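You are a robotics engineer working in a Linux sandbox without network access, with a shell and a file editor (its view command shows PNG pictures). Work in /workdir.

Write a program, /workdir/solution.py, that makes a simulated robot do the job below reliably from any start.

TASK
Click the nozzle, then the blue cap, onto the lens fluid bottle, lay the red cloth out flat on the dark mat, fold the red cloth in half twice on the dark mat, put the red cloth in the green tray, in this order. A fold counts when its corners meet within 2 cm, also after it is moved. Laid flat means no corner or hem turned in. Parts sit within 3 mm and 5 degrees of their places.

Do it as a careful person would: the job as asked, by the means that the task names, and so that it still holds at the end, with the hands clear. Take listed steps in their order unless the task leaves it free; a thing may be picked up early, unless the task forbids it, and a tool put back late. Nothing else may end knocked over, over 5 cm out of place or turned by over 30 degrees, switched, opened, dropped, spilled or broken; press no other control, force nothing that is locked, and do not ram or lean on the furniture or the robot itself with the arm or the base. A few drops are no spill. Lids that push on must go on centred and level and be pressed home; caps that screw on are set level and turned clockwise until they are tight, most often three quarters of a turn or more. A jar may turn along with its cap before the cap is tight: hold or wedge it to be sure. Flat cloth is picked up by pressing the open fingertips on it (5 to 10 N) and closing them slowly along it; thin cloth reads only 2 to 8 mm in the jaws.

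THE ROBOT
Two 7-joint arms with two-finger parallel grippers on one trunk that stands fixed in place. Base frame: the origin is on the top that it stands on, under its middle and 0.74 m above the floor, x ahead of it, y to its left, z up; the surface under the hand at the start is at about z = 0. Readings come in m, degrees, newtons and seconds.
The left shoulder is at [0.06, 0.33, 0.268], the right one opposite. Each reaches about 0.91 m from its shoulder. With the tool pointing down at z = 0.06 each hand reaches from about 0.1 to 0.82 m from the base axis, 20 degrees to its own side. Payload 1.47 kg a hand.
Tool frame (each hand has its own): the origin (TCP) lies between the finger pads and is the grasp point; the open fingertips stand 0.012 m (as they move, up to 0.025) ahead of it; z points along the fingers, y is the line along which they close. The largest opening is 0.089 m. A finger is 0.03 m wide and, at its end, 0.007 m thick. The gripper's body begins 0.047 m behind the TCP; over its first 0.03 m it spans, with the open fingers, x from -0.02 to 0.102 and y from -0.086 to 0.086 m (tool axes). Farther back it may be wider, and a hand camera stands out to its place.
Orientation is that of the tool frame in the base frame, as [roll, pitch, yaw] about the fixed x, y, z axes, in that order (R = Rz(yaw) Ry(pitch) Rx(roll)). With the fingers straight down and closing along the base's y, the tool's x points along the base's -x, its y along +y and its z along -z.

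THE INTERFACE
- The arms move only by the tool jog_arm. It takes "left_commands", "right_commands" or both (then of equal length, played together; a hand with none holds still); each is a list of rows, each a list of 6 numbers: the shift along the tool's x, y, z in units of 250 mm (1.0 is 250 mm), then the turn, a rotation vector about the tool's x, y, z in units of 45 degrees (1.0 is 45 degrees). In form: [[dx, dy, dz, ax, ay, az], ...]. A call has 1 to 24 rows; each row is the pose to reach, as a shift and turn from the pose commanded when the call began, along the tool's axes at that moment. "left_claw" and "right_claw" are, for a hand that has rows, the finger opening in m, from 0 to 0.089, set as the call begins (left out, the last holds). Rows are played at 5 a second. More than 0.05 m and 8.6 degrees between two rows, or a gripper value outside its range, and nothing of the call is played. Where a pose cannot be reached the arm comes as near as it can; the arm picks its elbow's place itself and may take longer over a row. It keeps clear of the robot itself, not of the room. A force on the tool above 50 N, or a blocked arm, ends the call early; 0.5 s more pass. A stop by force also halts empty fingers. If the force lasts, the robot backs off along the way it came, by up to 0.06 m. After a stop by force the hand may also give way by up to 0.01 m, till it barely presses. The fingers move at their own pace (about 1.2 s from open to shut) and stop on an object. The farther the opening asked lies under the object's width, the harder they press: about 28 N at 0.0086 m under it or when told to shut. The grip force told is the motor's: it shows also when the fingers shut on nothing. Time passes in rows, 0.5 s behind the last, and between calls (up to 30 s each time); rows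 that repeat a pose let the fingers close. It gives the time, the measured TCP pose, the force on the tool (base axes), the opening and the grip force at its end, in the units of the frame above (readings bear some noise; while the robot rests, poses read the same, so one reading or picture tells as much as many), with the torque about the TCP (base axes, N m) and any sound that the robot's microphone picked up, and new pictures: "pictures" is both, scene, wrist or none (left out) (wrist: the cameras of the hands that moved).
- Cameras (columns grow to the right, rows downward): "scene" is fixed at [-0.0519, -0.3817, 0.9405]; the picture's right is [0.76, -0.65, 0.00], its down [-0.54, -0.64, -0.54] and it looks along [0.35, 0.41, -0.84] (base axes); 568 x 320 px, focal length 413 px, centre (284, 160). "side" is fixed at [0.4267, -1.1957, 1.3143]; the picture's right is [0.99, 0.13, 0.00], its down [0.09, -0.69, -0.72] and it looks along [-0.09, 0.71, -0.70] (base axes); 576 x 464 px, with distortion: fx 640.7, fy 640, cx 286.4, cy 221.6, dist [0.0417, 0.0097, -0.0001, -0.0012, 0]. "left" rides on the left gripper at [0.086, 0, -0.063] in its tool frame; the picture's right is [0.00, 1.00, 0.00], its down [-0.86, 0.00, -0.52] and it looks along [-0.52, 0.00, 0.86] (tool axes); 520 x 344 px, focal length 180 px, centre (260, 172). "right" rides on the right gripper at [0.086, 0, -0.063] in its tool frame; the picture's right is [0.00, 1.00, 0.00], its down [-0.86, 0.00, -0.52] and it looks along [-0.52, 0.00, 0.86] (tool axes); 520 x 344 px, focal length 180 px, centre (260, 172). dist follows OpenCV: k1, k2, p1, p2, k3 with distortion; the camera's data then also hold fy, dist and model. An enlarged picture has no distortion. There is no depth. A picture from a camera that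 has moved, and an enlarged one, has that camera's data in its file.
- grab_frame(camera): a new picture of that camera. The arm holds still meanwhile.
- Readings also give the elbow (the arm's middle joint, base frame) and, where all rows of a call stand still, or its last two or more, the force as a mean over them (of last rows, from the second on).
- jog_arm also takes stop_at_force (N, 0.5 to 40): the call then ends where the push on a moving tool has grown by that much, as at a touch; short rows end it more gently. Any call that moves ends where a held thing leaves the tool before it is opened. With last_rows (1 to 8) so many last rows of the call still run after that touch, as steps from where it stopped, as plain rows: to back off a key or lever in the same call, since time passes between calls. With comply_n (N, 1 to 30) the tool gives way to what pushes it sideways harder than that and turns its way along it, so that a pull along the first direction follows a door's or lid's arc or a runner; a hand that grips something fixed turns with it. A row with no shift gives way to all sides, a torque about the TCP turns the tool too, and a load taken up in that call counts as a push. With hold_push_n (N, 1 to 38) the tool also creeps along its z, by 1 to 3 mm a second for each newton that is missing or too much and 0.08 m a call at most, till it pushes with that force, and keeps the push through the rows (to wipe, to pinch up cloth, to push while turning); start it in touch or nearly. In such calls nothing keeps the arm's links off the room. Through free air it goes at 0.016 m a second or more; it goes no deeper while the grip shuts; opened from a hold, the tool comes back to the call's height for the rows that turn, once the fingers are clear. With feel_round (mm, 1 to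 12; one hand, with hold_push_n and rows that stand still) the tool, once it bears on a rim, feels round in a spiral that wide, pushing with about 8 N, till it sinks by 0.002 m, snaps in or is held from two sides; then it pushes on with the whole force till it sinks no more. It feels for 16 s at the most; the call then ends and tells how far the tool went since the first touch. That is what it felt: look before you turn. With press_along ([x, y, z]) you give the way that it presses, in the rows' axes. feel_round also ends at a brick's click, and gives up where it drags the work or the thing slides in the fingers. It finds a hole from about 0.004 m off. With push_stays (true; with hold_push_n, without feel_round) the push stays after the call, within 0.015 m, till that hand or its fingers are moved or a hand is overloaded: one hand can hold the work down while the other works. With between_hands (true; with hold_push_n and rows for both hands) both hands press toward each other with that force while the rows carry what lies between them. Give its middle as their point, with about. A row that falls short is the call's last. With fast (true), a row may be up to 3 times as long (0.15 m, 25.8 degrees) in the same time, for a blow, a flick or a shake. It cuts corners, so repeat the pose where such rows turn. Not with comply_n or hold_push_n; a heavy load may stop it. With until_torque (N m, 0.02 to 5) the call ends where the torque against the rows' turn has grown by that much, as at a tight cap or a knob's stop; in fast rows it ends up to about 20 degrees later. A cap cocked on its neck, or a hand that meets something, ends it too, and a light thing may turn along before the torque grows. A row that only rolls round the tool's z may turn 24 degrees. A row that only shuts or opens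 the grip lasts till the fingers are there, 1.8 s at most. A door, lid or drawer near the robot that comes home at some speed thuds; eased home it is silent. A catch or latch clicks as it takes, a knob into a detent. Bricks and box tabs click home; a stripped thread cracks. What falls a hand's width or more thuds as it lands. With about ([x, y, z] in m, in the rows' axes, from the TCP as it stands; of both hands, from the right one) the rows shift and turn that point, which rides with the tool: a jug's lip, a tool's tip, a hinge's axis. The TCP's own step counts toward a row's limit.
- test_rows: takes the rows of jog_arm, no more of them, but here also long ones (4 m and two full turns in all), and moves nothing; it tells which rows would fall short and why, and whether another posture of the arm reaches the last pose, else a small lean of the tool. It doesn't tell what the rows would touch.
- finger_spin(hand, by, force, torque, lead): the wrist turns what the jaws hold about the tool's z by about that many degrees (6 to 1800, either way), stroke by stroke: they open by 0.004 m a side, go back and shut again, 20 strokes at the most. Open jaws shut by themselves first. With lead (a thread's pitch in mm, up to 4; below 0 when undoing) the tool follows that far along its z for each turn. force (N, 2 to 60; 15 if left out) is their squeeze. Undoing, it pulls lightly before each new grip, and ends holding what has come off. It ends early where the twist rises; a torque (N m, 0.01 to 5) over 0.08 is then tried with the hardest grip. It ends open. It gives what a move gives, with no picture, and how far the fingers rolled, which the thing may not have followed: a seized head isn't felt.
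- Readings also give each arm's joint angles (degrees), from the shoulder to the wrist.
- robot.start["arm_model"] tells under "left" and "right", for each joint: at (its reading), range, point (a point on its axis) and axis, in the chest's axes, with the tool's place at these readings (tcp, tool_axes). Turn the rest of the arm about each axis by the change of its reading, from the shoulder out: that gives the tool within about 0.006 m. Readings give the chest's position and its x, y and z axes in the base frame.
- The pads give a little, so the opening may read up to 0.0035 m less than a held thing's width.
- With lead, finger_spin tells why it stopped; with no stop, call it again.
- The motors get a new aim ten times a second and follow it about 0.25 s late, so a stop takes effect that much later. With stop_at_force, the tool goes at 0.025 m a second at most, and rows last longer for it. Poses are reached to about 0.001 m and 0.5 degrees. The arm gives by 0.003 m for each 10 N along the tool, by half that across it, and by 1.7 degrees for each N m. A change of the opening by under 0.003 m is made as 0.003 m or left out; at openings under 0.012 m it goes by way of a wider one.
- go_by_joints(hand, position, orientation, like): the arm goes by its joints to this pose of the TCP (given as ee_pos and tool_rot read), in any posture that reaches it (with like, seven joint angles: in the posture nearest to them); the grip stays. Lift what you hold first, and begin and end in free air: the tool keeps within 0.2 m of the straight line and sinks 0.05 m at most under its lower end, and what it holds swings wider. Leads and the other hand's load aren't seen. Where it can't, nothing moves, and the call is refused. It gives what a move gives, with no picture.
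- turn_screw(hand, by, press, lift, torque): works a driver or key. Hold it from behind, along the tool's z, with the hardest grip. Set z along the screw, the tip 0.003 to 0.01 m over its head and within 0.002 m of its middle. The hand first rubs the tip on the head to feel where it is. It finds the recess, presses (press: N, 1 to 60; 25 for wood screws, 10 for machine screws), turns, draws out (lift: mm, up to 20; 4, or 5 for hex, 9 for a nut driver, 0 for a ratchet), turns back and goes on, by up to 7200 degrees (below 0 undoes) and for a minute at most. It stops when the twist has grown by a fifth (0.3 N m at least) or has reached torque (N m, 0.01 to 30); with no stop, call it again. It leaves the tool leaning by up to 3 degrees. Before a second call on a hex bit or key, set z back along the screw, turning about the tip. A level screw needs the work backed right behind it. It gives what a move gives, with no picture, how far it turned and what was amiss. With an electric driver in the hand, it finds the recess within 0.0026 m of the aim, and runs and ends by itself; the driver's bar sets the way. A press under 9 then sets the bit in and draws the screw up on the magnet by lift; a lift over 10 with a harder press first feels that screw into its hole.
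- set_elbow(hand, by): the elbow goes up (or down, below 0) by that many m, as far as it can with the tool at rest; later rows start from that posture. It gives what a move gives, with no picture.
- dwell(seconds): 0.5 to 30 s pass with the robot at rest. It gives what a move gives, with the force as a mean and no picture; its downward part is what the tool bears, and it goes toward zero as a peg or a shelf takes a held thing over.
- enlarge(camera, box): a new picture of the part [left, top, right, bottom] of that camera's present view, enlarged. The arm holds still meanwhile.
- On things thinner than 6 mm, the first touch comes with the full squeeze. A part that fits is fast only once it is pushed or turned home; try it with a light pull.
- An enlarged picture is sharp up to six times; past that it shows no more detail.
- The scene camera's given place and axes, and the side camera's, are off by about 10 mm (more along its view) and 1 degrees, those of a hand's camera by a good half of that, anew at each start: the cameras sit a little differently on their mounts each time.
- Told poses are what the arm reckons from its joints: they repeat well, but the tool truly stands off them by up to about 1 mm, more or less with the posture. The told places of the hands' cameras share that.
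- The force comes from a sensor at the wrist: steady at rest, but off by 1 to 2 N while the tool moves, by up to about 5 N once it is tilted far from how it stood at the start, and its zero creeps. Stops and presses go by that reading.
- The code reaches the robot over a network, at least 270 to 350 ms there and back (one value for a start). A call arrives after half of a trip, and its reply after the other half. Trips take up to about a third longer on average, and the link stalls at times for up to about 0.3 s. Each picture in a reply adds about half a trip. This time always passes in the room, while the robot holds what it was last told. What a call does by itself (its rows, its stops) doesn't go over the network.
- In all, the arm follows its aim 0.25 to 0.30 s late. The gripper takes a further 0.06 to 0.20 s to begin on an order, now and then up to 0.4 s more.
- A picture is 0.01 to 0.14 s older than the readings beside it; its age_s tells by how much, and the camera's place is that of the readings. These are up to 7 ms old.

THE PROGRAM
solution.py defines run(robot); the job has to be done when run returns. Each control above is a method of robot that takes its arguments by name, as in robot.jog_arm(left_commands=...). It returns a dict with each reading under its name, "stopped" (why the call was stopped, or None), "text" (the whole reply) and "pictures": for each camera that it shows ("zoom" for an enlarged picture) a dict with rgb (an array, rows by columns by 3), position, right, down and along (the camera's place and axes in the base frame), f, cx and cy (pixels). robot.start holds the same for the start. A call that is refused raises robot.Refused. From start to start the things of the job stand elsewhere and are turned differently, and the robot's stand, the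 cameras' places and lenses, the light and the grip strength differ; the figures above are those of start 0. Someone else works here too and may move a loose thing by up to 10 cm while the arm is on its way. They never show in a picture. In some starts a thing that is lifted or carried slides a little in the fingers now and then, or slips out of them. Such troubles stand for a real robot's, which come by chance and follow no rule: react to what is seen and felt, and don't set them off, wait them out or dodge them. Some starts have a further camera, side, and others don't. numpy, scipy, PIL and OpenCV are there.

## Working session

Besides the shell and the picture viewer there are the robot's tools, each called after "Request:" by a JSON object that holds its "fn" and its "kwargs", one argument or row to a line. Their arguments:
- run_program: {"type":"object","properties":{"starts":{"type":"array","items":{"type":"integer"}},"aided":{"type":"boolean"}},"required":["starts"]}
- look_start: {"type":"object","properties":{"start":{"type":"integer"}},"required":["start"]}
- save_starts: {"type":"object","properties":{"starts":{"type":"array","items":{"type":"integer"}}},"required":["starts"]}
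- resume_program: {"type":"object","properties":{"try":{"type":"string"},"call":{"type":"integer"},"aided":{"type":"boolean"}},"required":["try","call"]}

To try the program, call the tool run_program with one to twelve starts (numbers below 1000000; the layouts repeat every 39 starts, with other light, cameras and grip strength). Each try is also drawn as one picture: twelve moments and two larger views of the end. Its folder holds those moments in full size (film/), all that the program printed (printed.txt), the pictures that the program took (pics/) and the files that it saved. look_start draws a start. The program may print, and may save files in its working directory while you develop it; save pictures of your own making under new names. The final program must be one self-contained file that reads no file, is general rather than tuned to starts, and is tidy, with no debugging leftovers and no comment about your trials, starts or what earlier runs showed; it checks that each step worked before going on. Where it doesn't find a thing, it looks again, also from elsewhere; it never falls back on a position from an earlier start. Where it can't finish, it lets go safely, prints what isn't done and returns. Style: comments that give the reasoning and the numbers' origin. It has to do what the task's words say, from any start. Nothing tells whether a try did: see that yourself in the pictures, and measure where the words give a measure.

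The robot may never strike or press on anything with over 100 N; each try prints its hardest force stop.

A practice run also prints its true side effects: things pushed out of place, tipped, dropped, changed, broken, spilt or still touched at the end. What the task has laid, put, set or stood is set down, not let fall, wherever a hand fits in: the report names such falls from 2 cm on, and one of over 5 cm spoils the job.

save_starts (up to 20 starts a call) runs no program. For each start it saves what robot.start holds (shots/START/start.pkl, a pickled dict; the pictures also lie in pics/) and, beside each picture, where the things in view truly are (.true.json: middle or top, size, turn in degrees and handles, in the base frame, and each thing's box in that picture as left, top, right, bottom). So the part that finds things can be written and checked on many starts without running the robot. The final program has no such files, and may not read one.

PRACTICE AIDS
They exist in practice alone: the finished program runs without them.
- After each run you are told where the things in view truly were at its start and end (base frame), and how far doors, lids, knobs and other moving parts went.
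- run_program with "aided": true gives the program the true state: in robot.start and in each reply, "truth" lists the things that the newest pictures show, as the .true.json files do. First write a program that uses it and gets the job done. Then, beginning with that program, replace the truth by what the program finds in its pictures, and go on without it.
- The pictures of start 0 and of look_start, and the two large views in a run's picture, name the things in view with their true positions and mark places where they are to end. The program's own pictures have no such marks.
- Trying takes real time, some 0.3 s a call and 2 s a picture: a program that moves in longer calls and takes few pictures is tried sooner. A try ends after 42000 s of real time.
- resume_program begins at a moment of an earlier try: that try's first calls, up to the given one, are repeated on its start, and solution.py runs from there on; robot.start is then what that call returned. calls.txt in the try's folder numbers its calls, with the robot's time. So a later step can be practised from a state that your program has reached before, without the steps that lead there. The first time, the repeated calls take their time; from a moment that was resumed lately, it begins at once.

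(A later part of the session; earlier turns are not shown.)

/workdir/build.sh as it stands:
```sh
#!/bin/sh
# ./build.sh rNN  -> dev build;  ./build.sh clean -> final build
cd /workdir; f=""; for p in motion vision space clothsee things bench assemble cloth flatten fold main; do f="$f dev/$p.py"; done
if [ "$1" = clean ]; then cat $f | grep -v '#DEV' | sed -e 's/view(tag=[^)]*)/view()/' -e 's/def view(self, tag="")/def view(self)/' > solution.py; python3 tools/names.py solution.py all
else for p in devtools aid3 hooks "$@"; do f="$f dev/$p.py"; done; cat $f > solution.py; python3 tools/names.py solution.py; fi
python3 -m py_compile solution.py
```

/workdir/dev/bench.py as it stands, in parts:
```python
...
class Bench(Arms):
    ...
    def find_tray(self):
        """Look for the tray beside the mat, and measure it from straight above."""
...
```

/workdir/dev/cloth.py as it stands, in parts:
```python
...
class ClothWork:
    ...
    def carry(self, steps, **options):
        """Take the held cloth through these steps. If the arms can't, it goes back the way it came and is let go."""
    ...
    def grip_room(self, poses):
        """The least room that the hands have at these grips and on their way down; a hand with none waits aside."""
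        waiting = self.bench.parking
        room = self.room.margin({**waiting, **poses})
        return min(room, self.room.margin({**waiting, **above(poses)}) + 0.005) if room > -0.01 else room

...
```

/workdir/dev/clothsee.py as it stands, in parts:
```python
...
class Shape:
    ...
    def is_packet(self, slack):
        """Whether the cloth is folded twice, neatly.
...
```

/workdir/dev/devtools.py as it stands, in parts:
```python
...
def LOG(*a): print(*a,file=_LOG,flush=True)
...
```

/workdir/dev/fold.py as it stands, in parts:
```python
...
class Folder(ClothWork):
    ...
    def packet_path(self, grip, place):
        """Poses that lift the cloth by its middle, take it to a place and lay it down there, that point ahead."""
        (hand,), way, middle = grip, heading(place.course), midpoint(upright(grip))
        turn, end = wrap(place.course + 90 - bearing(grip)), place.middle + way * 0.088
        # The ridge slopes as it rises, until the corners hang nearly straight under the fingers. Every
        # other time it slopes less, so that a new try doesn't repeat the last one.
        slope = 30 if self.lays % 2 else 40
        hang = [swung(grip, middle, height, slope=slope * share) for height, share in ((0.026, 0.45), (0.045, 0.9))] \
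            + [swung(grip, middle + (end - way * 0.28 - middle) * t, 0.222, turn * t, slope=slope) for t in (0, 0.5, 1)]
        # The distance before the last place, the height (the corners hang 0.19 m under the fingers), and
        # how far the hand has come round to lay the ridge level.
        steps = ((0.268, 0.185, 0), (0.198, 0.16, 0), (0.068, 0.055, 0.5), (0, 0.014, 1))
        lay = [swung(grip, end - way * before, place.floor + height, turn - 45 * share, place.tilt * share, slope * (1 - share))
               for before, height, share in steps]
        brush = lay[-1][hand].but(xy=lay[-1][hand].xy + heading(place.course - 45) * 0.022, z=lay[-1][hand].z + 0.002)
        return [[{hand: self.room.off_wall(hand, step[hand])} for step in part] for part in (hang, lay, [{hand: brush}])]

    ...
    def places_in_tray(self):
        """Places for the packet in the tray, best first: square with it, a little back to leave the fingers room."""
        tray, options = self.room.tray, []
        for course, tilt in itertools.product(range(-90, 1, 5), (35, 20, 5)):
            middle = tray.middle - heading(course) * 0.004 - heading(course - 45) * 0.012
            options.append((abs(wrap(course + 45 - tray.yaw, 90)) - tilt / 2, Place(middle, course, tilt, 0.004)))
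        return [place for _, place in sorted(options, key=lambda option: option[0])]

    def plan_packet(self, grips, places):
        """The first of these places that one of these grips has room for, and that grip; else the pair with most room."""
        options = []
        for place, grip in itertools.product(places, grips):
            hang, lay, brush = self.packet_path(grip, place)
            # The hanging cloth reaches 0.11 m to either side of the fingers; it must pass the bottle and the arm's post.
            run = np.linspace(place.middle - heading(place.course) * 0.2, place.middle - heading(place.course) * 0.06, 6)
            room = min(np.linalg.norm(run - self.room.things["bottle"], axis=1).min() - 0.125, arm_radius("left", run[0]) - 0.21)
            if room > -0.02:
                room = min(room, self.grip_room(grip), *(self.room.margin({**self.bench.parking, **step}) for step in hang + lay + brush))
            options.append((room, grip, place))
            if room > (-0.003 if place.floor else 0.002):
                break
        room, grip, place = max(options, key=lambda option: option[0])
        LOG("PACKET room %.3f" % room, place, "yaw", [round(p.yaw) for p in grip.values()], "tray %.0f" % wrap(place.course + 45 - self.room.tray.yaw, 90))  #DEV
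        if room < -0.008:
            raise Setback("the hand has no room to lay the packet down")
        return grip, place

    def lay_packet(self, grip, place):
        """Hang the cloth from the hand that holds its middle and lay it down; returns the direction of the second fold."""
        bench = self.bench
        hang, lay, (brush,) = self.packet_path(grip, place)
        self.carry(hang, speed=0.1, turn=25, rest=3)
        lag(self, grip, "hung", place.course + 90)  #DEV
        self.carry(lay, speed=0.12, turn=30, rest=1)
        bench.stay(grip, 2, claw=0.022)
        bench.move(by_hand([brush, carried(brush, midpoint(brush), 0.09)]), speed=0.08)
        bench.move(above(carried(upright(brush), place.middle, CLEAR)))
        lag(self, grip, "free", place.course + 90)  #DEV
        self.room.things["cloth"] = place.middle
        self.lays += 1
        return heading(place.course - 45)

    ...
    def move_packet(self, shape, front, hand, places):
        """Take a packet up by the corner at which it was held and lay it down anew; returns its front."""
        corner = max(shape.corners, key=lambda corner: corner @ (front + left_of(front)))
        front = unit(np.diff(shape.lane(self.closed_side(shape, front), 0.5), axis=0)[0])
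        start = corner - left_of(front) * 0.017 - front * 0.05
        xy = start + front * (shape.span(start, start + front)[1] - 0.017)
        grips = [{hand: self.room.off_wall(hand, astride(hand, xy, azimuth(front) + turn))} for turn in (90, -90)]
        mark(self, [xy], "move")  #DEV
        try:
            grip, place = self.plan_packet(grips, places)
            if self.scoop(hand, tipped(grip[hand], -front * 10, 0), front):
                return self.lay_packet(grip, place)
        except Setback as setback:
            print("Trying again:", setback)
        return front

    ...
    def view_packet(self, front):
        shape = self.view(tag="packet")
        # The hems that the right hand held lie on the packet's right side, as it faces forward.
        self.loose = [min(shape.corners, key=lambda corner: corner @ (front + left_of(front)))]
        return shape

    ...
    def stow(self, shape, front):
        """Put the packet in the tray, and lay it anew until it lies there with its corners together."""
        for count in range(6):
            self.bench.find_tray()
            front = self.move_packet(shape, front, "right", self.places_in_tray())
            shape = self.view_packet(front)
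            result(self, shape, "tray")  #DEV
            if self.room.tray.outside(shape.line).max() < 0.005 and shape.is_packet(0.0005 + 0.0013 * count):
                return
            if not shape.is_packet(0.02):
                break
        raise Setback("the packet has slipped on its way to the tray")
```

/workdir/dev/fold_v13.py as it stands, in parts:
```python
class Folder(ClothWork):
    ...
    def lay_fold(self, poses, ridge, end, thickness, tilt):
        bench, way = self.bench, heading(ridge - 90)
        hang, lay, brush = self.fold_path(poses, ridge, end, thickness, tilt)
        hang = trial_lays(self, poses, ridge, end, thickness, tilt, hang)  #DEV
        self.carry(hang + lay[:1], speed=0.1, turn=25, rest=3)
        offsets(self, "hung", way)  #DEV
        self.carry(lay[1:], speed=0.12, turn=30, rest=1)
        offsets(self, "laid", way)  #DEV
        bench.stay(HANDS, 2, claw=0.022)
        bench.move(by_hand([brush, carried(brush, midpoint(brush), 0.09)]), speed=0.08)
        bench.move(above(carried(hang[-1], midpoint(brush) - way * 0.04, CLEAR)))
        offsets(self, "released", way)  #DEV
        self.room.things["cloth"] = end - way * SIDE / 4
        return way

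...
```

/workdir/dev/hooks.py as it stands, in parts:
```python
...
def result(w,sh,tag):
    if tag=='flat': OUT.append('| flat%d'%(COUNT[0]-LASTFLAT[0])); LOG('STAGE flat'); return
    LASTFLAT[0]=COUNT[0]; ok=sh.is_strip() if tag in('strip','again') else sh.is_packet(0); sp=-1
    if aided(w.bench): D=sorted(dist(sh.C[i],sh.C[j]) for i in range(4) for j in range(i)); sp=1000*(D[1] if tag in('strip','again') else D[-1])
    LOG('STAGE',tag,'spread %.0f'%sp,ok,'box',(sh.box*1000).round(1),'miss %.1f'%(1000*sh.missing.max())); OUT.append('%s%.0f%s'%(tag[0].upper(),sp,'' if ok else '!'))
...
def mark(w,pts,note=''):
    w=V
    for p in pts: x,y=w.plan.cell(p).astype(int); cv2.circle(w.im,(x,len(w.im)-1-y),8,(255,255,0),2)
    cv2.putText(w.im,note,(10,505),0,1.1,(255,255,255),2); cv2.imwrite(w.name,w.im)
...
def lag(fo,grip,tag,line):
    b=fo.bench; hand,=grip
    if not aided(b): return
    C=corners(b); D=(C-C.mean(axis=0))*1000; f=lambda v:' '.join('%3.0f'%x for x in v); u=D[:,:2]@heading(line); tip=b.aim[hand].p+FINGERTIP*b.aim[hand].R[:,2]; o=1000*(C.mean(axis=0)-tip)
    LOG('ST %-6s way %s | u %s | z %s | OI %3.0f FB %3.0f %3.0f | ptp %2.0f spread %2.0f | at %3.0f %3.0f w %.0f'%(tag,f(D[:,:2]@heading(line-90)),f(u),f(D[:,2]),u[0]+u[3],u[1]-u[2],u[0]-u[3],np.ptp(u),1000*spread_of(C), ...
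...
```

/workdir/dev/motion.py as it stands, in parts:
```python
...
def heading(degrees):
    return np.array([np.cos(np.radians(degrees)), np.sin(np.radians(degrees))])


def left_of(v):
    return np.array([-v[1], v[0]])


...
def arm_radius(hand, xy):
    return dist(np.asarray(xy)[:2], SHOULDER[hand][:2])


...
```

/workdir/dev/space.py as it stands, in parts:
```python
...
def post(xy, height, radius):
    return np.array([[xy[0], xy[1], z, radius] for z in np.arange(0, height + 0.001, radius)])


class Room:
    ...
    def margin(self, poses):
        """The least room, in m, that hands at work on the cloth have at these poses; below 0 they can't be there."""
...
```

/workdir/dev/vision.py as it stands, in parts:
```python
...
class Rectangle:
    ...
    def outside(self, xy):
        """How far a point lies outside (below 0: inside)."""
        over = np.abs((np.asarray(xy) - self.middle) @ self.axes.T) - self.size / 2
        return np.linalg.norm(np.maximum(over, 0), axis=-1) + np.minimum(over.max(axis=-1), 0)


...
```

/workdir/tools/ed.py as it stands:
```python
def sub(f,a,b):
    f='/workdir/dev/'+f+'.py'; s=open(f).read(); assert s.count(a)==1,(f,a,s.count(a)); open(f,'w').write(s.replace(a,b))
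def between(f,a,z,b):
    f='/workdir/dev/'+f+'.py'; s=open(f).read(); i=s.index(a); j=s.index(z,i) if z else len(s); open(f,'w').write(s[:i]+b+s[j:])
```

```bash
cd /workdir && cp dev/fold.py dev/fold_v16.py && cat > /tmp/e.py <<'EOF'
exec(open('/workdir/tools/ed.py').read())
sub('fold','(end - way * 0.28 - middle) * t, 0.222','(end - way * 0.23 - middle) * t, 0.222')
sub('fold','steps = ((0.268, 0.185, 0), (0.198, 0.16, 0), (0.068, 0.055, 0.5), (0, 0.014, 1))',
 'steps = ((0.23, 0.205, 0), (0.28, 0.205, 0), (0.175, 0.105, 0), (0.12, 0.092, 0.2), (0.068, 0.055, 0.5), (0, 0.014, 1))')
sub('fold','''        self.carry(hang, speed=0.1, turn=25, rest=3)
        lag(self, grip, "hung", place.course + 90)  #DEV
        self.carry(lay, speed=0.12, turn=30, rest=1)
''','''        self.carry(hang + lay[:1], speed=0.1, turn=25, rest=3)
        lag(self, grip, "hung", place.course + 90)  #DEV
        # Set down slowly, a corner that curls forward would dig in and fold under. A flick makes it trail.
        t0 = bench.reading["time"]  #DEV
        self.carry(lay[1:4], speed=0.75, turn=125, fast=True)
        LOG("FLICK", bench.reading["time"] - t0, bench.reading["text"][:200]); lag(self, grip, "flung", place.course + 90)  #DEV
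        self.carry(lay[4:], speed=0.12, turn=30, rest=1)
''')
between('fold','''        options = []
        for place, grip in itertools.product(places, grips):''','''        LOG("PACKET room''','''        options = []
        for (rank, place), grip in itertools.product(enumerate(places), grips):
            hang, lay, brush = self.packet_path(grip, place)
            # The hanging cloth reaches 0.11 m to either side of the fingers; it must pass the bottle and the arm's post.
            run = np.linspace(place.middle - heading(place.course) * 0.2, place.middle - heading(place.course) * 0.06, 6)
            room = min(np.linalg.norm(run - self.room.things["bottle"], axis=1).min() - 0.125, arm_radius("left", run[0]) - 0.21)
            if room > -0.02:
                room = min(room, self.grip_room(grip), *(self.room.margin({**self.bench.parking, **step}) for step in hang + lay + brush))
            options.append((room - 0.004 * rank / len(places), room, grip, place))
            # The balls that stand for the hand are some millimetres too large, which the narrow tray has to make use of.
            if room > (-0.003 if place.floor else 0.002):
                break
        _, room, grip, place = max(options, key=lambda option: option[0])
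''')
sub('fold','''        mark(self, [xy], "move")  #DEV
        try:
''','''        mark(self, [xy], "move")  #DEV
        # The outer finger, 30 mm wide, stands up to 47 mm from the grip. On the tray's rim it would push the tray away.
        finger = xy + front * 0.047 + np.outer((-0.015, 0.015), left_of(front))
        if self.room.tray.outside(xy) < 0 < self.room.tray.outside(finger).max() + 0.004:
            return front
        try:
''')
between('fold','''        """Put the packet in the tray, and lay it anew''','''            if not shape.is_packet(0.02):
                break''','''        """Put the packet in the tray. If it has slipped on the way, it is laid anew."""
        for count in range(5):
            self.bench.find_tray()
            front = self.move_packet(shape, front, "right", self.places_in_tray())
            shape = self.view_packet(front)
            result(self, shape, "tray")  #DEV
            if self.room.tray.outside(shape.line).max() < 0.005 and shape.is_packet(min(0.004 + 0.003 * count, 0.01)):
                return
''')
EOF
python3 /tmp/e.py; cat tools/ed.py; sed -n '/def plan_packet/,/def fold_again/p' dev/fold.py; sed -n '/def stow/,$p' dev/fold.py; echo 'UNTIL=560' > dev/r41.py; ./build.sh r41; grep -n "stopp\|force" runs/082_start12/calls.txt | grep -v stop_at_force | head
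```

```text
def sub(f,a,b):
    f='/workdir/dev/'+f+'.py'; s=open(f).read(); assert s.count(a)==1,(f,a,s.count(a)); open(f,'w').write(s.replace(a,b))
def between(f,a,z,b):
    f='/workdir/dev/'+f+'.py'; s=open(f).read(); i=s.index(a); j=s.index(z,i) if z else len(s); open(f,'w').write(s[:i]+b+s[j:])
    def plan_packet(self, grips, places):
        """The first of these places that one of these grips has room for, and that grip; else the pair with most room."""
        options = []
        for (rank, place), grip in itertools.product(enumerate(places), grips):
            hang, lay, brush = self.packet_path(grip, place)
            # The hanging cloth reaches 0.11 m to either side of the fingers; it must pass the bottle and the arm's post.
            run = np.linspace(place.middle - heading(place.course) * 0.2, place.middle - heading(place.course) * 0.06, 6)
            room = min(np.linalg.norm(run - self.room.things["bottle"], axis=1).min() - 0.125, arm_radius("left", run[0]) - 0.21)
            if room > -0.02:
                room = min(room, self.grip_room(grip), *(self.room.margin({**self.bench.parking, **step}) for step in hang + lay + brush))
            options.append((room - 0.004 * rank / len(places), room, grip, place))
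            # The balls that stand for the hand are some millimetres too large, which the narrow tray has to make use of.
            if room > (-0.003 if place.floor else 0.002):
                break
        _, room, grip, place = max(options, key=lambda option: option[0])
        LOG("PACKET room %.3f" % room, place, "yaw", [round(p.yaw) for p in grip.values()], "tray %.0f" % wrap(place.course + 45 - self.room.tray.yaw, 90))  #DEV
        if room < -0.008:
            raise Setback("the hand has no room to lay the packet down")
        return grip, place

    def lay_packet(self, grip, place):
        """Hang the cloth from the hand that holds its middle and lay it down; returns the direction of the second fold."""
        bench = self.bench
        hang, lay, (brush,) = self.packet_path(grip, place)
        self.carry(hang + lay[:1], speed=0.1, turn=25, rest=3)
        lag(self, grip, "hung", place.course + 90)  #DEV
        # Set down slowly, a corner that curls forward would dig in and fold under. A flick makes it trail.
        t0 = bench.reading["time"]  #DEV
        self.carry(lay[1:4], speed=0.75, turn=125, fast=True)
        LOG("FLICK", bench.reading["time"] - t0, bench.reading["text"][:200]); lag(self, grip, "flung", place.course + 90)  #DEV
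        self.carry(lay[4:], speed=0.12, turn=30, rest=1)
        bench.stay(grip, 2, claw=0.022)
        bench.move(by_hand([brush, carried(brush, midpoint(brush), 0.09)]), speed=0.08)
        bench.move(above(carried(upright(brush), place.middle, CLEAR)))
        lag(self, grip, "free", place.course + 90)  #DEV
        self.room.things["cloth"] = place.middle
        self.lays += 1
        return heading(place.course - 45)

    def fold_again(self, shape, closed):
    def stow(self, shape, front):
        """Put the packet in the tray. If it has slipped on the way, it is laid anew."""
        for count in range(5):
            self.bench.find_tray()
            front = self.move_packet(shape, front, "right", self.places_in_tray())
            shape = self.view_packet(front)
            result(self, shape, "tray")  #DEV
            if self.room.tray.outside(shape.line).max() < 0.005 and shape.is_packet(min(0.004 + 0.003 * count, 0.01)):
                return
            if not shape.is_packet(0.02):
                break
        raise Setback("the packet has slipped on its way to the tray")
```

```bash
cd /workdir && cat dev/devtools.py | head -60; grep -n "STOP" runs/082_start12/log.txt | grep -v "grown\|touch" | tail -5 | cut -c1-300; for s in 5 25 12 2 3 6 11 22; do grep -B1 "STAGE flat" runs/082_start$s/log.txt | grep LOOK | cut -c1-40; done
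```

```text
# ---------------------------------------------------------------- dev only
import time, json, pickle, traceback
np.set_printoptions(precision=4, suppress=True, linewidth=200)
_LOG=open('log.txt','w'); _T0=time.time()
def LOG(*a): print(*a,file=_LOG,flush=True)
def extra(r):
    return ' / '.join(l for l in r['text'].split('\n') if not l.startswith(('time','left_','right_','chest')) and 'joints allow' not in l)
class Spy:
    """wraps robot: logs each call, keeps truth"""
    def __init__(s,robot):
        s._r=robot; s.start=robot.start; s.Refused=robot.Refused; s.truth={}; s.n=0; s._t(robot.start)
    def _t(s,r):
        for t in r.get('truth') or []: s.truth[t['name']]=t
    def __getattr__(s,name):
        f=getattr(s._r,name)
        def g(**kw):
            r=f(**kw); s._t(r); s.n+=1
            if name in ('jog_arm','go_by_joints','dwell','set_elbow'):
                hs=[h for h in HANDS if h+'_commands' in kw or kw.get('hand')==h] or HANDS
                o={k:v for k,v in kw.items() if not k.endswith('commands') and k not in ('like','orientation','position')}
                LOG(f"  #{s.n} {name} t{r['time']} real{time.time()-_T0:.0f}",o,*[f"| {h[0]} n{len(kw.get(h+'_commands',[]))} {r[h+'_ee_pos']} F{r[h+'_contact_force']} w{r[h+'_grip_width']} g{r[h+'_grasp_force']} J{[round(j) for j in r[h+'_joint angles']]}" for h in hs],extra(r)[:260])
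            return r
        return g
def truecloth(a,tag=''):
    a.note(a.robot.grab_frame(camera='scene')) if 'red cloth' not in a.robot.truth or tag!='nopic' else None
    t=a.robot.truth['red cloth']; LOG(tag,'CLOTH',t['own_corners'],'open',t['lies_open'],'top',t['top_z']); return np.array(t['own_corners'])
def project(pic,P):
    d=np.asarray(P,float)-pic['position']; z=d@pic['along']
    return np.stack([pic['cx']+pic['f']*(d@pic['right'])/z, pic['cy']+pic['f']*(d@pic['down'])/z],-1)
def snap(a,cam,P=None,zoom=1,name=None):
    pic=a.note(a.robot.grab_frame(camera=cam))['pictures'][cam]
    if P is not None:
        u,v=project(pic,P); H,W=pic['rgb'].shape[:2]; w,h=W/zoom,H/zoom
        l=np.clip(u-w/2,0,W-w); t=np.clip(v-h/2,0,H-h)
        pic=a.robot.enlarge(camera=cam,box=[int(l),int(t),int(l+w),int(t+h)])['pictures']['zoom']
    if name: cv2.imwrite(f'v_{name}.png',pic['rgb'][:,:,::-1])
    return pic
def variant(robot):
    return int(abs(robot.start['right_ee_pos'][0]*1e4+robot.start['left_ee_pos'][1]*1e4))
```

```bash
cd /workdir && for s in 5 25 12 2 3 6 11 22; do awk '/^LOOK/{l=$0} /^STAGE flat/{print l; exit}' runs/082_start$s/log.txt | cut -c1-40; done; grep -n "^  #" runs/082_start12/log.txt | grep -v stop_at_force | grep -i "stop\|force" | cut -c1-420 | tail -5
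```

```text
LOOK 11 flat call 219 t 451.8 area 1.009
LOOK 7 flat call 131 t 270.9 area 1.026 
LOOK 19 flat call 422 t 836.6 area 1.043
LOOK 18 flat call 393 t 847.4 area 1.034
LOOK 5 flat call 106 t 220.7 area 1.001 
LOOK 8 flat call 194 t 372.9 area 1.029 
LOOK 4 flat call 94 t 210.0 area 1.000 o
LOOK 4 flat call 93 t 202.5 area 0.998 o
718:  #622 go_by_joints t1178.6 real2587 {'hand': 'right'} | r n0 [0.4714, -0.2447, 0.2007] F[-0.2, -0.3, -0.2] w0.0889 g0.0 J[12, -8, 0, 130, 0, 57, 24] stops so far: 1, the hardest at 50 N
719:  #623 go_by_joints t1180.8 real2588 {'hand': 'right'} | r n0 [0.4125, -0.1618, 0.3362] F[0.5, -0.7, -0.2] w0.0889 g0.1 J[29, -28, 0, 130, -8, 65, 29] stops so far: 1, the hardest at 50 N
722:  #626 jog_arm t1182.7 real2590 {} | l n1 [0.2599, 0.5915, 0.2802] F[-0.1, 0.3, 0.5] w0.0889 g0.1 J[-50, -29, -2, 136, -1, 74, -42] stops so far: 1, the hardest at 50 N
723:  #627 jog_arm t1184.5 real2591 {} | r n1 [0.4115, -0.1624, 0.3373] F[0.0, -0.9, -0.1] w0.0889 g0.1 J[29, -28, 0, 130, -8, 65, 29] stops so far: 1, the hardest at 50 N
724:  #628 go_by_joints t1186.6 real2593 {'hand': 'right'} | r n0 [0.3304, -0.2695, 0.2997] F[-0.1, -0.2, -0.2] w0.0889 g0.1 J[12, -40, 0, 140, 0, 81, 13] stops so far: 1, the hardest at 50 N
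```

```bash
cd /workdir && n=$(grep -n "stops so far" runs/082_start12/log.txt | head -1 | cut -d: -f1); sed -n "$((n-6)),$((n+2))p" runs/082_start12/log.txt | cut -c1-420; cat dev/bench.py
```

```text
  #612 jog_arm t1164.7 real2565 {'hold_push_n': 4} | r n2 [0.5168, -0.2459, 0.0502] F[-1.5, -0.3, 4.3] w0.0296 g0.0 J[-8, 14, 16, 136, 12, 25, 9] 
  #613 jog_arm t1165.9 real2568 {'hold_push_n': 4, 'right_claw': 0.01775} | r n2 [0.5185, -0.2396, 0.05] F[-0.1, 0.0, 1.7] w0.0177 g0.1 J[-7, 14, 16, 135, 12, 24, 10] 
  #614 jog_arm t1167.1 real2569 {'hold_push_n': 4, 'right_claw': 0.005499999999999998} | r n2 [0.5188, -0.2339, 0.0491] F[-0.1, -0.3, -0.3] w0.0052 g0.1 J[-6, 15, 16, 135, 12, 25, 12] 
  #615 jog_arm t1168.3 real2570 {'right_claw': 0.0} | r n1 [0.5188, -0.234, 0.0492] F[0.0, -0.3, -0.3] w0.0 g20.4 J[-6, 15, 16, 135, 12, 25, 12] 
  #616 jog_arm t1169.5 real2571 {} | r n2 [0.519, -0.2343, 0.0692] F[0.4, -0.2, -0.5] w0.0 g20.0 J[-7, 12, 16, 134, 12, 28, 12] 
PINCH [('right', 0.0, 20.0)]
  #617 jog_arm t1170.9 real2574 {} | r n2 [0.5212, -0.2339, 0.0407] F[0.7, 0.4, 1.9] w0.0 g0.0 J[-6, 16, 16, 134, 11, 23, 12] stops so far: 1, the hardest at 50 N / stopped in row 2 (right hand): the force on the tool passed its limit at 50 N (the readings are from after the stop); the commanded pose is now the measured one
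  #618 jog_arm t1172.2 real2578 {'hold_push_n': 5} | r n2 [0.5217, -0.2339, 0.0407] F[-1.6, -0.9, 5.0] w0.0 g0.1 J[-6, 16, 15, 134, 11, 23, 12] stops so far: 1, the hardest at 50 N
  #619 jog_arm t1174.4 real2583 {'hold_push_n': 5, 'right_claw': 0.055} | r n3 [0.5222, -0.2336, 0.0426] F[0.5, -0.1, 4.7] w0.0556 g0.3 J[-6, 16, 15, 134, 11, 23, 12] stops so far: 1, the hardest at 50 N

FINGERTIP = 0.025   # nearly shut, the fingertips stand this far ahead of the TCP
CLEAR = 0.20        # at this height the fingers pass over everything on the table
NEAR = 0.42         # this near its shoulder a hand can swing and turn clear of the wall
# Views of the table before the robot (hand, place and height of the camera, yaw), each wrist turned three ways.
SURVEY = (("right", (0.36, 0.0), 0.36, -80), ("right", (0.26, -0.03), 0.40, 10), ("right", (0.28, 0.03), 0.42, 100),
          ("left", (0.38, 0.18), 0.45, 0), ("left", (0.36, 0.12), 0.36, -100), ("left", (0.38, 0.25), 0.40, 90))


def drawn_in(hand, pose):
    return pose.but(xy=SHOULDER[hand][:2] + NEAR * heading(arm_azimuth(hand, pose.xy)), z=min(pose.z, 0.35), lean=(0, 0))


def by_fingertips(hand, xy, yaw, lean=(0.0, 0.0)):
    """The pose whose shut fingertips touch the table at xy."""
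    pose = within_reach(hand, Pose(xy, FINGERTIP, wrist_yaw(hand, xy, yaw), lean))
    return pose.but(xy=pose.xy - FINGERTIP * pose.R[:2, 2])


def astride(hand, xy, yaw, lean=(0.0, 0.0)):
    """The pose whose open fingertips touch the table to both sides of xy.

    For reach it may only lean along the gap between them, or one finger would stay in the air. It
    then stands on the fingers' rear corners, 15 mm from their middle, so it goes forward for that.
    """
    yaw = wrist_yaw(hand, xy, yaw)
    for more in sorted(range(-39, 40, 3), key=abs):
        pose = Pose(xy + heading(yaw) * np.clip(more / 600, -0.01, 0.01), FINGERTIP, yaw, lean + heading(yaw) * more)
        pose = pose.but(xy=pose.xy - FINGERTIP * pose.R[:2, 2])
        if 0.148 < stretch(hand, pose) < 0.635:
            return pose
    return Pose(xy, FINGERTIP, yaw, lean)


class Bench(Arms):
    """The arms with their cameras, and what they have found out about the table."""

    def __init__(self, robot):
        super().__init__(robot)
        self.room = Room()
        self.mounts = {hand: np.zeros(6) for hand in HANDS}
        # Where a hand waits: high, on its own side, out of the other hand's way and view.
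        self.parking = {"left": Pose((0.26, 0.48), 0.28, 10), "right": Pose((0.33, -0.27), 0.30, 0)}

    def go(self, hand, pose):
        """Take an empty hand to a pose high over the table, with its fingers open. True if it got there."""
        if self.aim[hand].z < CLEAR - 0.01 or self.opening(hand) < OPEN - 0.005:
            self.move({hand: self.aim[hand].but(z=max(CLEAR, self.aim[hand].z))}, claw=OPEN)
        stops = [pose]
        if self.room.mat is not None and self.arc_room(hand, self.aim[hand], pose) < 0.02:
            stops = [drawn_in(hand, end) for end in (self.aim[hand], pose) if arm_radius(hand, end.xy) > NEAR + 0.01] + stops
        for stop in stops:
            try:
                if not self.swing(hand, stop):
                    return False
            except self.robot.Refused:
                if self.room.mat is None or self.room.before_wall(body(hand, within_reach(hand, stop))) > 0:
                    self.move({hand: within_reach(hand, stop)}, rest=1, stop_at_force=15)
        return dist(self.aim[hand].p, pose.p) < 0.015

    def arc_room(self, hand, a, b):
        """Going by its joints, a hand swings round its shoulder; how far from the wall does it stay at the least?"""
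        radius = max(arm_radius(hand, a.xy), arm_radius(hand, b.xy))
        bearings = np.linspace(arm_azimuth(hand, a.xy), arm_azimuth(hand, b.xy), 9)
        poses = [a.toward(b, t).but(xy=SHOULDER[hand][:2] + radius * heading(bearing))
                 for t, bearing in zip(np.linspace(0, 1, 9), bearings)]
        return min(self.room.before_wall(body(hand, pose)[:9]) for pose in poses)

    def park(self, hand):
        if dist(self.aim[hand].p, self.parking[hand].p) > 0.01:
            self.go(hand, self.parking[hand])

    def picture(self, hand):
        """A new picture. The camera's told place strays from the told tool by a millimetre, so it is worked out anew."""
        data = self.note(self.robot.grab_frame(camera=hand))["pictures"][hand]
        pose = self.measured(hand)
        return Picture({**data, "position": pose.p + pose.R @ CAMERA_IN_TOOL}, self.mounts[hand])

    def close_up(self, hand, picture, points, border=8):
        """An enlarged picture of the part of the present view that holds these points."""
        pixels = picture.project(points)
        low = np.maximum(pixels.min(axis=0) - border, 0)
        high = np.minimum(pixels.max(axis=0) + border, picture.rgb.shape[1::-1])
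        box = [int(edge) for edge in (*low, *high)]
        data = self.robot.enlarge(camera=hand, box=box)["pictures"]["zoom"]
        return Picture({**data, "position": picture.data["position"]}, self.mounts[hand])

    def look(self, hand, xy, height, yaw):
        if self.room.mat is not None:
            # The walls behind the mat and to its left leave no room to look from farther out.
            xy = np.minimum(xy, self.room.mat.middle + (0.17, 0.25))
        # Nor can the arm fold up so far as to look down close by its shoulder.
        xy = xy + heading(arm_azimuth(hand, xy)) * max(0.2 - arm_radius(hand, xy), 0)
        self.park(OTHER[hand])
        self.go(hand, camera_over(hand, xy, height, yaw))
        return self.picture(hand)

    def survey(self):
        """Find the mat and the tray, and calibrate both hand cameras on the mat's edges."""
        self.park("left")
        views = []
        for aside in (0.0, -0.06, 0.06):
            for hand, (x, y), height, yaw in SURVEY:
                views.append((hand, self.look(hand, (x, y + aside), height, yaw).data))
            mat = find_mat([Picture(data) for _, data in views])
            if mat is not None:
                mounts, mat, error = calibrate(views, mat)
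                LOG("CALIB", error, mat.middle, mat.size, mounts)  #DEV
                if error < 0.6 and dist(mat.size, MAT_SIZE) < 0.015:
                    self.mounts, self.room.mat = mounts, mat
                    self.parking["left"] = Pose((0.26, max(0.48, mat.middle[1] + 0.36)), 0.28, 10)
                    return self.find_tray()
        raise Failed("the dark mat is nowhere in sight")

    def find_tray(self):
        """Look for the tray beside the mat, and measure it from straight above."""
        mat = self.room.mat
        around = mat.middle + (0.1, -0.35) if self.room.tray is None else self.room.tray.middle
        for turn in (0, 0, -30, 30, 0):
            tray = spot_tray(self.look("right", around, 0.42, turn), mat)
            if tray is None:
                around = around + (-0.06, turn / 200)
            elif dist(tray.middle, around) < 0.07 and np.abs(tray.size - TRAY_SIZE).max() < 0.012:
                self.room.tray = Rectangle(tray.middle, tray.yaw, (TRAY_SIZE, TRAY_SIZE))
                LOG("TRAY", tray.middle, tray.yaw, tray.size, tr(self, "green tray"))  #DEV
                return
            else:
                around = np.minimum(tray.middle, mat.middle + 0.2)
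        # With the cloth over its rim the tray can't be measured, and its last place stands.
        if self.room.tray is None:
            raise Failed("the green tray is nowhere in sight")

    def touch(self, hand, pose, thickness=0.012):
        """Lower the hand at this place until the fingertips meet what lies there, no thicker than told."""
        # The force reading wavers while the tool moves, so a stop in mid-air is no touch.
        for _ in range(3):
            self.move({hand: pose.but(z=FINGERTIP - 0.02)}, speed=0.025, stop_at_force=3)
            if self.aim[hand].z < FINGERTIP + thickness:
                return True
        return False

    def shift(self, hands, by=(0.0, 0.0), up=0.0, **options):
        return self.move({hand: self.aim[hand].but(xy=self.aim[hand].xy + by, z=self.aim[hand].z + up)
                          for hand in hands}, **options)

    def rise(self, hands, z=CLEAR, **options):
        return self.move({hand: within_reach(hand, self.aim[hand].but(z=z)) for hand in hands}, **options)
```

Request:
{"fn": "run_program", "kwargs": {
  "starts": [5,25,3,6,11,22,26,9,7],
  "aided": true
}}

```text
start 5: the program ran to its end; ended at 590 s after 315 calls; force stops 0; side effects: none; picture: runs/083_start5/film.png
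truly, at the start (base frame, m): lens fluid bottle middle [0.129, 0.038, 0.037], turned -63.0 degrees; white dropper nozzle middle [0.327, -0.136, 0.014], turned 64.0 degrees; blue dropper cap middle [0.128, -0.04, 0.01], turned -149.0 degrees; red cloth middle [0.27, -0.279, 0.014], its own corners [[0.184, -0.219, 0.001], [0.226, -0.3, 0.001], [0.275, -0.408, 0.001], [0.384, -0.327, 0.001]], 28% lying open; dark mat top [0.405, 0.18, 0.0], turned 90.0 degrees; cloth tray top [0.523, -0.09, 0.004], turned -84.0 degrees; green tray middle [0.523, -0.09, 0.011], turned -84.0 degrees
truly, at the end (base frame, m): lens fluid bottle middle [0.129, 0.038, 0.037], turned -63.0 degrees; white dropper nozzle middle [0.327, -0.136, 0.014], turned 64.0 degrees; blue dropper cap middle [0.128, -0.04, 0.01], turned -149.0 degrees; red cloth middle [0.514, -0.084, 0.007], its own corners [[0.435, -0.03, 0.006], [0.434, -0.025, 0.005], [0.43, -0.039, 0.013], [0.431, -0.035, 0.005]], 27% lying open; dark mat top [0.405, 0.18, 0.0], turned 90.0 degrees; cloth tray top [0.519, -0.083, 0.004], turned -81.0 degrees; folded green t-shirt middle [0.305, 0.551, 0.03], turned -89.0 degrees; folded orange t-shirt middle [0.311, 0.557, 0.01], turned -91.0 degrees; green tray middle [0.519, -0.083, 0.011], turned -81.0 degrees; small yellow t-shirt middle [0.588, 0.57, 0.035], its own corners (two of the hem, then the upper outer ends) [[0.491, 0.549, 0.002], [0.581, 0.535, 0.001], [0.66, 0.5, 0.001], [0.554, 0.668, 0.001]], the middle of its top edge [0.686, 0.609, 0.008], 23% lying open
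| flat6 S8 P34! P31! P26! P27! T26! T17! t590

start 25: the program ran to its end; ended at 586 s after 285 calls; force stops 0; side effects: none; picture: runs/083_start25/film.png
truly, at the start (base frame, m): lens fluid bottle middle [0.306, -0.036, 0.037], turned 66.0 degrees; white dropper nozzle middle [0.059, 0.089, 0.014], turned 155.0 degrees; blue dropper cap middle [0.316, -0.115, 0.01], turned -132.0 degrees; red cloth middle [0.221, -0.227, 0.017], its own corners [[0.149, -0.159, 0.001], [0.181, -0.246, 0.001], [0.21, -0.346, 0.001], [0.339, -0.263, 0.001]], 28% lying open; dark mat top [0.355, 0.23, 0.0], turned 90.0 degrees; cloth tray top [0.515, -0.124, 0.004], turned -70.0 degrees; green tray middle [0.515, -0.124, 0.011], turned -70.0 degrees; pegged wooden platter middle [0.255, -0.57, 0.019], turned -90.0 degrees
truly, at the end (base frame, m): lens fluid bottle middle [0.306, -0.036, 0.037], turned 66.0 degrees; white dropper nozzle middle [0.059, 0.089, 0.014], turned 155.0 degrees; blue dropper cap middle [0.316, -0.115, 0.01], turned -132.0 degrees; red cloth middle [0.423, 0.203, 0.003], its own corners [[0.547, 0.065, 0.002], [0.295, 0.052, 0.001], [0.277, 0.339, 0.001], [0.554, 0.355, 0.001]], 90% lying open; dark mat top [0.355, 0.23, 0.0], turned 90.0 degrees; cloth tray top [0.515, -0.124, 0.004], turned -70.0 degrees; folded green t-shirt middle [0.255, 0.601, 0.03], turned -89.0 degrees; folded orange t-shirt middle [0.261, 0.607, 0.01], turned -91.0 degrees; small yellow t-shirt middle [0.538, 0.62, 0.035], its own corners (two of the hem, then the upper outer ends) [[0.441, 0.599, 0.002], [0.531, 0.585, 0.001], [0.61, 0.549, 0.001], [0.504, 0.718, 0.001]], the middle of its top edge [0.636, 0.659, 0.008], 23% lying open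; green tray middle [0.515, -0.124, 0.011], turned -70.0 degrees; pegged wooden platter middle [0.255, -0.57, 0.019], turned -90.0 degrees
Stopped: time. Not done: lay the cloth out flat; fold the cloth twice; put the cloth in the tray.
t586

start 3: the program ran to its end; ended at 584 s after 286 calls; force stops 0; side effects: none; picture: runs/083_start3/film.png
truly, at the start (base frame, m): lens fluid bottle middle [0.364, -0.093, 0.037], turned 169.0 degrees; white dropper nozzle middle [0.146, -0.059, 0.014], turned 163.0 degrees; blue dropper cap middle [0.216, -0.139, 0.01], turned -54.0 degrees; red cloth middle [0.258, -0.297, 0.015], its own corners [[0.187, -0.221, 0.002], [0.149, -0.289, 0.017], [0.249, -0.437, 0.001], [0.346, -0.272, 0.001]], 31% lying open; dark mat top [0.405, 0.18, 0.0], turned 90.0 degrees; cloth tray top [0.601, -0.198, 0.004], turned -91.0 degrees; green tray middle [0.601, -0.198, 0.011], turned -91.0 degrees; pegged wooden platter middle [0.305, -0.62, 0.019], turned -90.0 degrees
truly, at the end (base frame, m): lens fluid bottle middle [0.364, -0.093, 0.037], turned 169.0 degrees; white dropper nozzle middle [0.146, -0.059, 0.014], turned 163.0 degrees; blue dropper cap middle [0.216, -0.139, 0.01], turned -54.0 degrees; red cloth middle [0.383, 0.122, 0.002], its own corners [[0.504, -0.028, 0.015], [0.533, 0.26, 0.001], [0.254, 0.271, 0.004], [0.229, -0.012, 0.001]], 91% lying open; dark mat top [0.405, 0.18, 0.0], turned 90.0 degrees; cloth tray top [0.601, -0.198, 0.004], turned -91.0 degrees; folded green t-shirt middle [0.305, 0.551, 0.03], turned -89.0 degrees; folded orange t-shirt middle [0.311, 0.557, 0.01], turned -91.0 degrees; green tray middle [0.601, -0.198, 0.011], turned -91.0 degrees; small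 yellow t-shirt middle [0.588, 0.57, 0.035], its own corners (two of the hem, then the upper outer ends) [[0.491, 0.549, 0.002], [0.581, 0.535, 0.001], [0.66, 0.5, 0.001], [0.554, 0.668, 0.001]], the middle of its top edge [0.686, 0.609, 0.008], 23% lying open
Stopped: time. Not done: lay the cloth out flat; fold the cloth twice; put the cloth in the tray.
t584

start 6: the program ran to its end; ended at 620 s after 312 calls; force stops 0; side effects: none; picture: runs/083_start6/film.png
truly, at the start (base frame, m): lens fluid bottle middle [0.087, -0.083, 0.037], turned -135.0 degrees; white dropper nozzle middle [0.427, -0.238, 0.014], turned -159.0 degrees; blue dropper cap middle [0.332, -0.188, 0.01], turned -167.0 degrees; red cloth middle [0.278, -0.404, 0.015], its own corners [[0.204, -0.356, 0.004], [0.234, -0.415, 0.001], [0.267, -0.542, 0.002], [0.395, -0.456, 0.001]], 29% lying open; dark mat top [0.405, 0.08, 0.0], turned 90.0 degrees; cloth tray top [0.594, -0.203, 0.004], turned -88.0 degrees; green tray middle [0.594, -0.203, 0.011], turned -88.0 degrees
truly, at the end (base frame, m): lens fluid bottle middle [0.087, -0.083, 0.037], turned -135.0 degrees; white dropper nozzle middle [0.427, -0.238, 0.014], turned -159.0 degrees; blue dropper cap middle [0.332, -0.188, 0.01], turned -167.0 degrees; red cloth middle [0.44, 0.096, 0.004], its own corners [[0.293, 0.226, 0.001], [0.534, 0.243, 0.004], [0.557, -0.034, 0.001], [0.335, -0.063, 0.008]], 78% lying open; dark mat top [0.405, 0.08, 0.0], turned 90.0 degrees; cloth tray top [0.594, -0.203, 0.004], turned -88.0 degrees; folded green t-shirt middle [0.305, 0.451, 0.03], turned -89.0 degrees; folded orange t-shirt middle [0.311, 0.457, 0.01], turned -91.0 degrees; green tray middle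 [0.594, -0.203, 0.011], turned -88.0 degrees; small yellow t-shirt middle [0.588, 0.47, 0.035], its own corners (two of the hem, then the upper outer ends) [[0.491, 0.449, 0.002], [0.581, 0.435, 0.001], [0.66, 0.4, 0.001], [0.554, 0.568, 0.001]], the middle of its top edge [0.686, 0.509, 0.008], 23% lying open
Stopped: time. Not done: lay the cloth out flat; fold the cloth twice; put the cloth in the tray.
t620

start 11: the program ran to its end; ended at 451 s after 223 calls; force stops 0; side effects: none; picture: runs/083_start11/film.png
truly, at the start (base frame, m): lens fluid bottle middle [0.405, -0.056, 0.037], turned -34.0 degrees; white dropper nozzle middle [0.264, -0.058, 0.014], turned -104.0 degrees; blue dropper cap middle [0.316, -0.09, 0.01], turned 132.0 degrees; red cloth middle [0.303, -0.249, 0.016], its own corners [[0.217, -0.185, 0.01], [0.269, -0.231, 0.001], [0.283, -0.377, 0.001], [0.428, -0.242, 0.001]], 31% lying open; dark mat top [0.405, 0.23, 0.0], turned 90.0 degrees; cloth tray top [0.576, -0.104, 0.004], turned -89.0 degrees; green tray middle [0.576, -0.104, 0.011], turned -89.0 degrees; pegged wooden platter middle [0.305, -0.57, 0.019], turned -90.0 degrees
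truly, at the end (base frame, m): lens fluid bottle middle [0.405, -0.056, 0.037], turned -34.0 degrees; white dropper nozzle middle [0.264, -0.058, 0.014], turned -104.0 degrees; blue dropper cap middle [0.316, -0.09, 0.01], turned 132.0 degrees; red cloth middle [0.58, -0.09, 0.007], its own corners [[0.525, -0.007, 0.006], [0.523, -0.012, 0.007], [0.518, -0.019, 0.005], [0.525, -0.009, 0.005]], 27% lying open; dark mat top [0.405, 0.23, 0.0], turned 90.0 degrees; cloth tray top [0.576, -0.104, 0.004], turned -89.0 degrees; folded green t-shirt middle [0.305, 0.601, 0.03], turned -89.0 degrees; folded orange t-shirt middle [0.311, 0.607, 0.01], turned -91.0 degrees; small yellow t-shirt middle [0.588, 0.62, 0.035], its own corners (two of the hem, then the upper outer ends) [[0.491, 0.599, 0.002], [0.581, 0.585, 0.001], [0.66, 0.55, 0.001], [0.554, 0.718, 0.001]], the middle of its top edge [0.686, 0.659, 0.008], 23% lying open; green tray middle [0.576, -0.104, 0.011], turned -89.0 degrees; pegged wooden platter middle [0.305, -0.57, 0.019], turned -90.0 degrees; nylon glide ring middle [0.12, -0.495, 0.006], turned 90.0 degrees
| flat4 S5 P24! P21! P11 T14! t451

start 22: the program ran to its end; ended at 592 s after 279 calls; force stops 0; side effects: none; picture: runs/083_start22/film.png
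truly, at the start (base frame, m): lens fluid bottle middle [0.323, -0.135, 0.037], turned 177.0 degrees; white dropper nozzle middle [0.348, -0.072, 0.014], turned -137.0 degrees; blue dropper cap middle [0.226, -0.105, 0.01], turned 157.0 degrees; red cloth middle [0.261, -0.256, 0.019], its own corners [[0.176, -0.188, 0.001], [0.228, -0.244, 0.001], [0.259, -0.371, 0.001], [0.386, -0.28, 0.001]], 28% lying open; dark mat top [0.405, 0.23, 0.0], turned 90.0 degrees; cloth tray top [0.514, -0.052, 0.004], turned -93.0 degrees; green tray middle [0.514, -0.052, 0.011], turned -93.0 degrees
truly, at the end (base frame, m): lens fluid bottle middle [0.323, -0.135, 0.037], turned 177.0 degrees; white dropper nozzle middle [0.348, -0.072, 0.014], turned -137.0 degrees; blue dropper cap middle [0.226, -0.105, 0.01], turned 157.0 degrees; red cloth middle [0.412, 0.249, 0.003], its own corners [[0.278, 0.099, 0.001], [0.547, 0.121, 0.01], [0.547, 0.402, 0.001], [0.27, 0.39, 0.001]], 91% lying open; dark mat top [0.405, 0.23, 0.0], turned 90.0 degrees; cloth tray top [0.514, -0.052, 0.004], turned -93.0 degrees; folded green t-shirt middle [0.305, 0.601, 0.03], turned -89.0 degrees; folded orange t-shirt middle [0.311, 0.607, 0.01], turned -91.0 degrees; small yellow t-shirt middle [0.588, 0.62, 0.035], its own corners (two of the hem, then the upper outer ends) [[0.491, 0.599, 0.002], [0.581, 0.585, 0.001], [0.66, 0.55, 0.001], [0.554, 0.718, 0.001]], the middle of its top edge [0.686, 0.659, 0.008], 23% lying open; green tray middle [0.514, -0.052, 0.011], turned -93.0 degrees; pegged wooden platter middle [0.305, -0.57, 0.019], turned -90.0 degrees; nylon glide ring middle [0.12, -0.495, 0.006], turned 90.0 degrees
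Stopped: time. Not done: lay the cloth out flat; fold the cloth twice; put the cloth in the tray.
t592

start 26: the program ran to its end; ended at 418 s after 207 calls; force stops 0; side effects: none; picture: runs/083_start26/film.png
truly, at the start (base frame, m): lens fluid bottle middle [0.131, -0.023, 0.037], turned 113.0 degrees; white dropper nozzle middle [0.32, -0.08, 0.014], turned 135.0 degrees; blue dropper cap middle [0.187, -0.176, 0.01], turned 23.0 degrees; red cloth middle [0.303, -0.299, 0.016], its own corners [[0.217, -0.235, 0.01], [0.269, -0.281, 0.001], [0.283, -0.427, 0.001], [0.428, -0.292, 0.001]], 31% lying open; dark mat top [0.405, 0.18, 0.0], turned 90.0 degrees; cloth tray top [0.537, -0.179, 0.004], turned -77.0 degrees; pegged wooden platter middle [0.305, -0.62, 0.019], turned -90.0 degrees; green tray middle [0.537, -0.179, 0.011], turned -77.0 degrees
truly, at the end (base frame, m): lens fluid bottle middle [0.131, -0.023, 0.037], turned 113.0 degrees; white dropper nozzle middle [0.32, -0.08, 0.014], turned 135.0 degrees; blue dropper cap middle [0.187, -0.176, 0.01], turned 23.0 degrees; red cloth middle [0.537, -0.162, 0.007], its own corners [[0.455, -0.118, 0.005], [0.453, -0.112, 0.005], [0.453, -0.107, 0.005], [0.457, -0.108, 0.006]], 27% lying open; dark mat top [0.405, 0.18, 0.0], turned 90.0 degrees; cloth tray top [0.537, -0.179, 0.004], turned -77.0 degrees; folded green t-shirt middle [0.305, 0.551, 0.03], turned -89.0 degrees; folded orange t-shirt middle [0.311, 0.557, 0.01], turned -91.0 degrees; green tray middle [0.537, -0.179, 0.011], turned -77.0 degrees; small yellow t-shirt middle [0.588, 0.57, 0.035], its own corners (two of the hem, then the upper outer ends) [[0.491, 0.549, 0.002], [0.581, 0.535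, 0.001], [0.66, 0.5, 0.001], [0.554, 0.668, 0.001]], the middle of its top edge [0.686, 0.609, 0.008], 23% lying open
| flat6 S6 P12 T11 t418

start 9: the program ran to its end; ended at 481 s after 245 calls; force stops 0; side effects: none; picture: runs/083_start9/film.png
truly, at the start (base frame, m): lens fluid bottle middle [0.299, -0.079, 0.037], turned 71.0 degrees; white dropper nozzle middle [0.197, -0.188, 0.014], turned -138.0 degrees; blue dropper cap middle [0.156, -0.074, 0.01], turned 0.0 degrees; red cloth middle [0.264, -0.3, 0.014], its own corners [[0.196, -0.225, 0.005], [0.151, -0.284, 0.02], [0.261, -0.441, 0.001], [0.383, -0.36, 0.001]], 32% lying open; dark mat top [0.405, 0.18, 0.0], turned 90.0 degrees; cloth tray top [0.584, -0.097, 0.004], turned -70.0 degrees; green tray middle [0.584, -0.097, 0.011], turned -70.0 degrees; pegged wooden platter middle [0.305, -0.62, 0.019], turned -90.0 degrees; window handle middle [0.779, -0.544, 0.537], turned to 0.0 degrees (shut 0.0, open 90.0)
truly, at the end (base frame, m): lens fluid bottle middle [0.299, -0.079, 0.037], turned 71.0 degrees; white dropper nozzle middle [0.197, -0.188, 0.014], turned -138.0 degrees; blue dropper cap middle [0.156, -0.074, 0.01], turned 0.0 degrees; red cloth middle [0.579, -0.09, 0.007], its own corners [[0.564, 0.01, 0.01], [0.558, 0.003, 0.012], [0.553, 0.001, 0.005], [0.565, 0.01, 0.008]], 27% lying open; dark mat top [0.405, 0.18, 0.0], turned 90.0 degrees; cloth tray top [0.584, -0.097, 0.004], turned -70.0 degrees; folded green t-shirt middle [0.305, 0.551, 0.03], turned -89.0 degrees; folded orange t-shirt middle [0.311, 0.556, 0.01], turned -91.0 degrees; small yellow t-shirt middle [0.589, 0.57, 0.035], its own corners (two of the hem, then the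 upper outer ends) [[0.491, 0.548, 0.002], [0.581, 0.534, 0.001], [0.66, 0.499, 0.001], [0.554, 0.668, 0.001]], the middle of its top edge [0.686, 0.609, 0.008], 23% lying open; green tray middle [0.584, -0.097, 0.011], turned -70.0 degrees
truly, parts that move: window handle turns from 0 (shut) to 90 (open) degrees: 0 at the start, 0 to 0 on the way, 0 at the end
| flat6 S5 P28! P22 T15! t481

start 7: the program ran to its end; ended at 557 s after 281 calls; force stops 0; side effects: none; picture: runs/083_start7/film.png
truly, at the start (base frame, m): lens fluid bottle middle [0.282, -0.086, 0.037], turned -90.0 degrees; white dropper nozzle middle [0.219, -0.109, 0.014], turned 65.0 degrees; blue dropper cap middle [0.157, -0.174, 0.01], turned -83.0 degrees; red cloth middle [0.253, -0.299, 0.016], its own corners [[0.167, -0.235, 0.01], [0.219, -0.281, 0.001], [0.233, -0.427, 0.001], [0.378, -0.292, 0.001]], 31% lying open; dark mat top [0.355, 0.18, 0.0], turned 90.0 degrees; cloth tray top [0.527, -0.219, 0.004], turned -115.0 degrees; pegged wooden platter middle [0.255, -0.62, 0.019], turned -90.0 degrees; green tray middle [0.527, -0.219, 0.011], turned -115.0 degrees
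truly, at the end (base frame, m): lens fluid bottle middle [0.282, -0.086, 0.037], turned -90.0 degrees; white dropper nozzle middle [0.219, -0.109, 0.014], turned 65.0 degrees; blue dropper cap middle [0.157, -0.174, 0.01], turned -83.0 degrees; red cloth middle [0.529, -0.21, 0.007], its own corners [[0.484, -0.125, 0.005], [0.491, -0.12, 0.005], [0.489, -0.121, 0.005], [0.491, -0.12, 0.006]], 27% lying open; dark mat top [0.355, 0.18, 0.0], turned 90.0 degrees; cloth tray top [0.527, -0.219, 0.004], turned -115.0 degrees; folded green t-shirt middle [0.255, 0.551, 0.03], turned -89.0 degrees; folded orange t-shirt middle [0.261, 0.557, 0.01], turned -91.0 degrees; green tray middle [0.527, -0.219, 0.011], turned -115.0 degrees; small yellow t-shirt middle [0.538, 0.57, 0.035], its own corners (two of the hem, then the upper outer ends) [[0.441, 0.549, 0.002], [0.531, 0.535, 0.001], [0.61, 0.499, 0.001], [0.504, 0.668, 0.001]], the middle of its top edge [0.636, 0.609, 0.008], 23% lying open
| flat8 S6 P10 T9 t556
```

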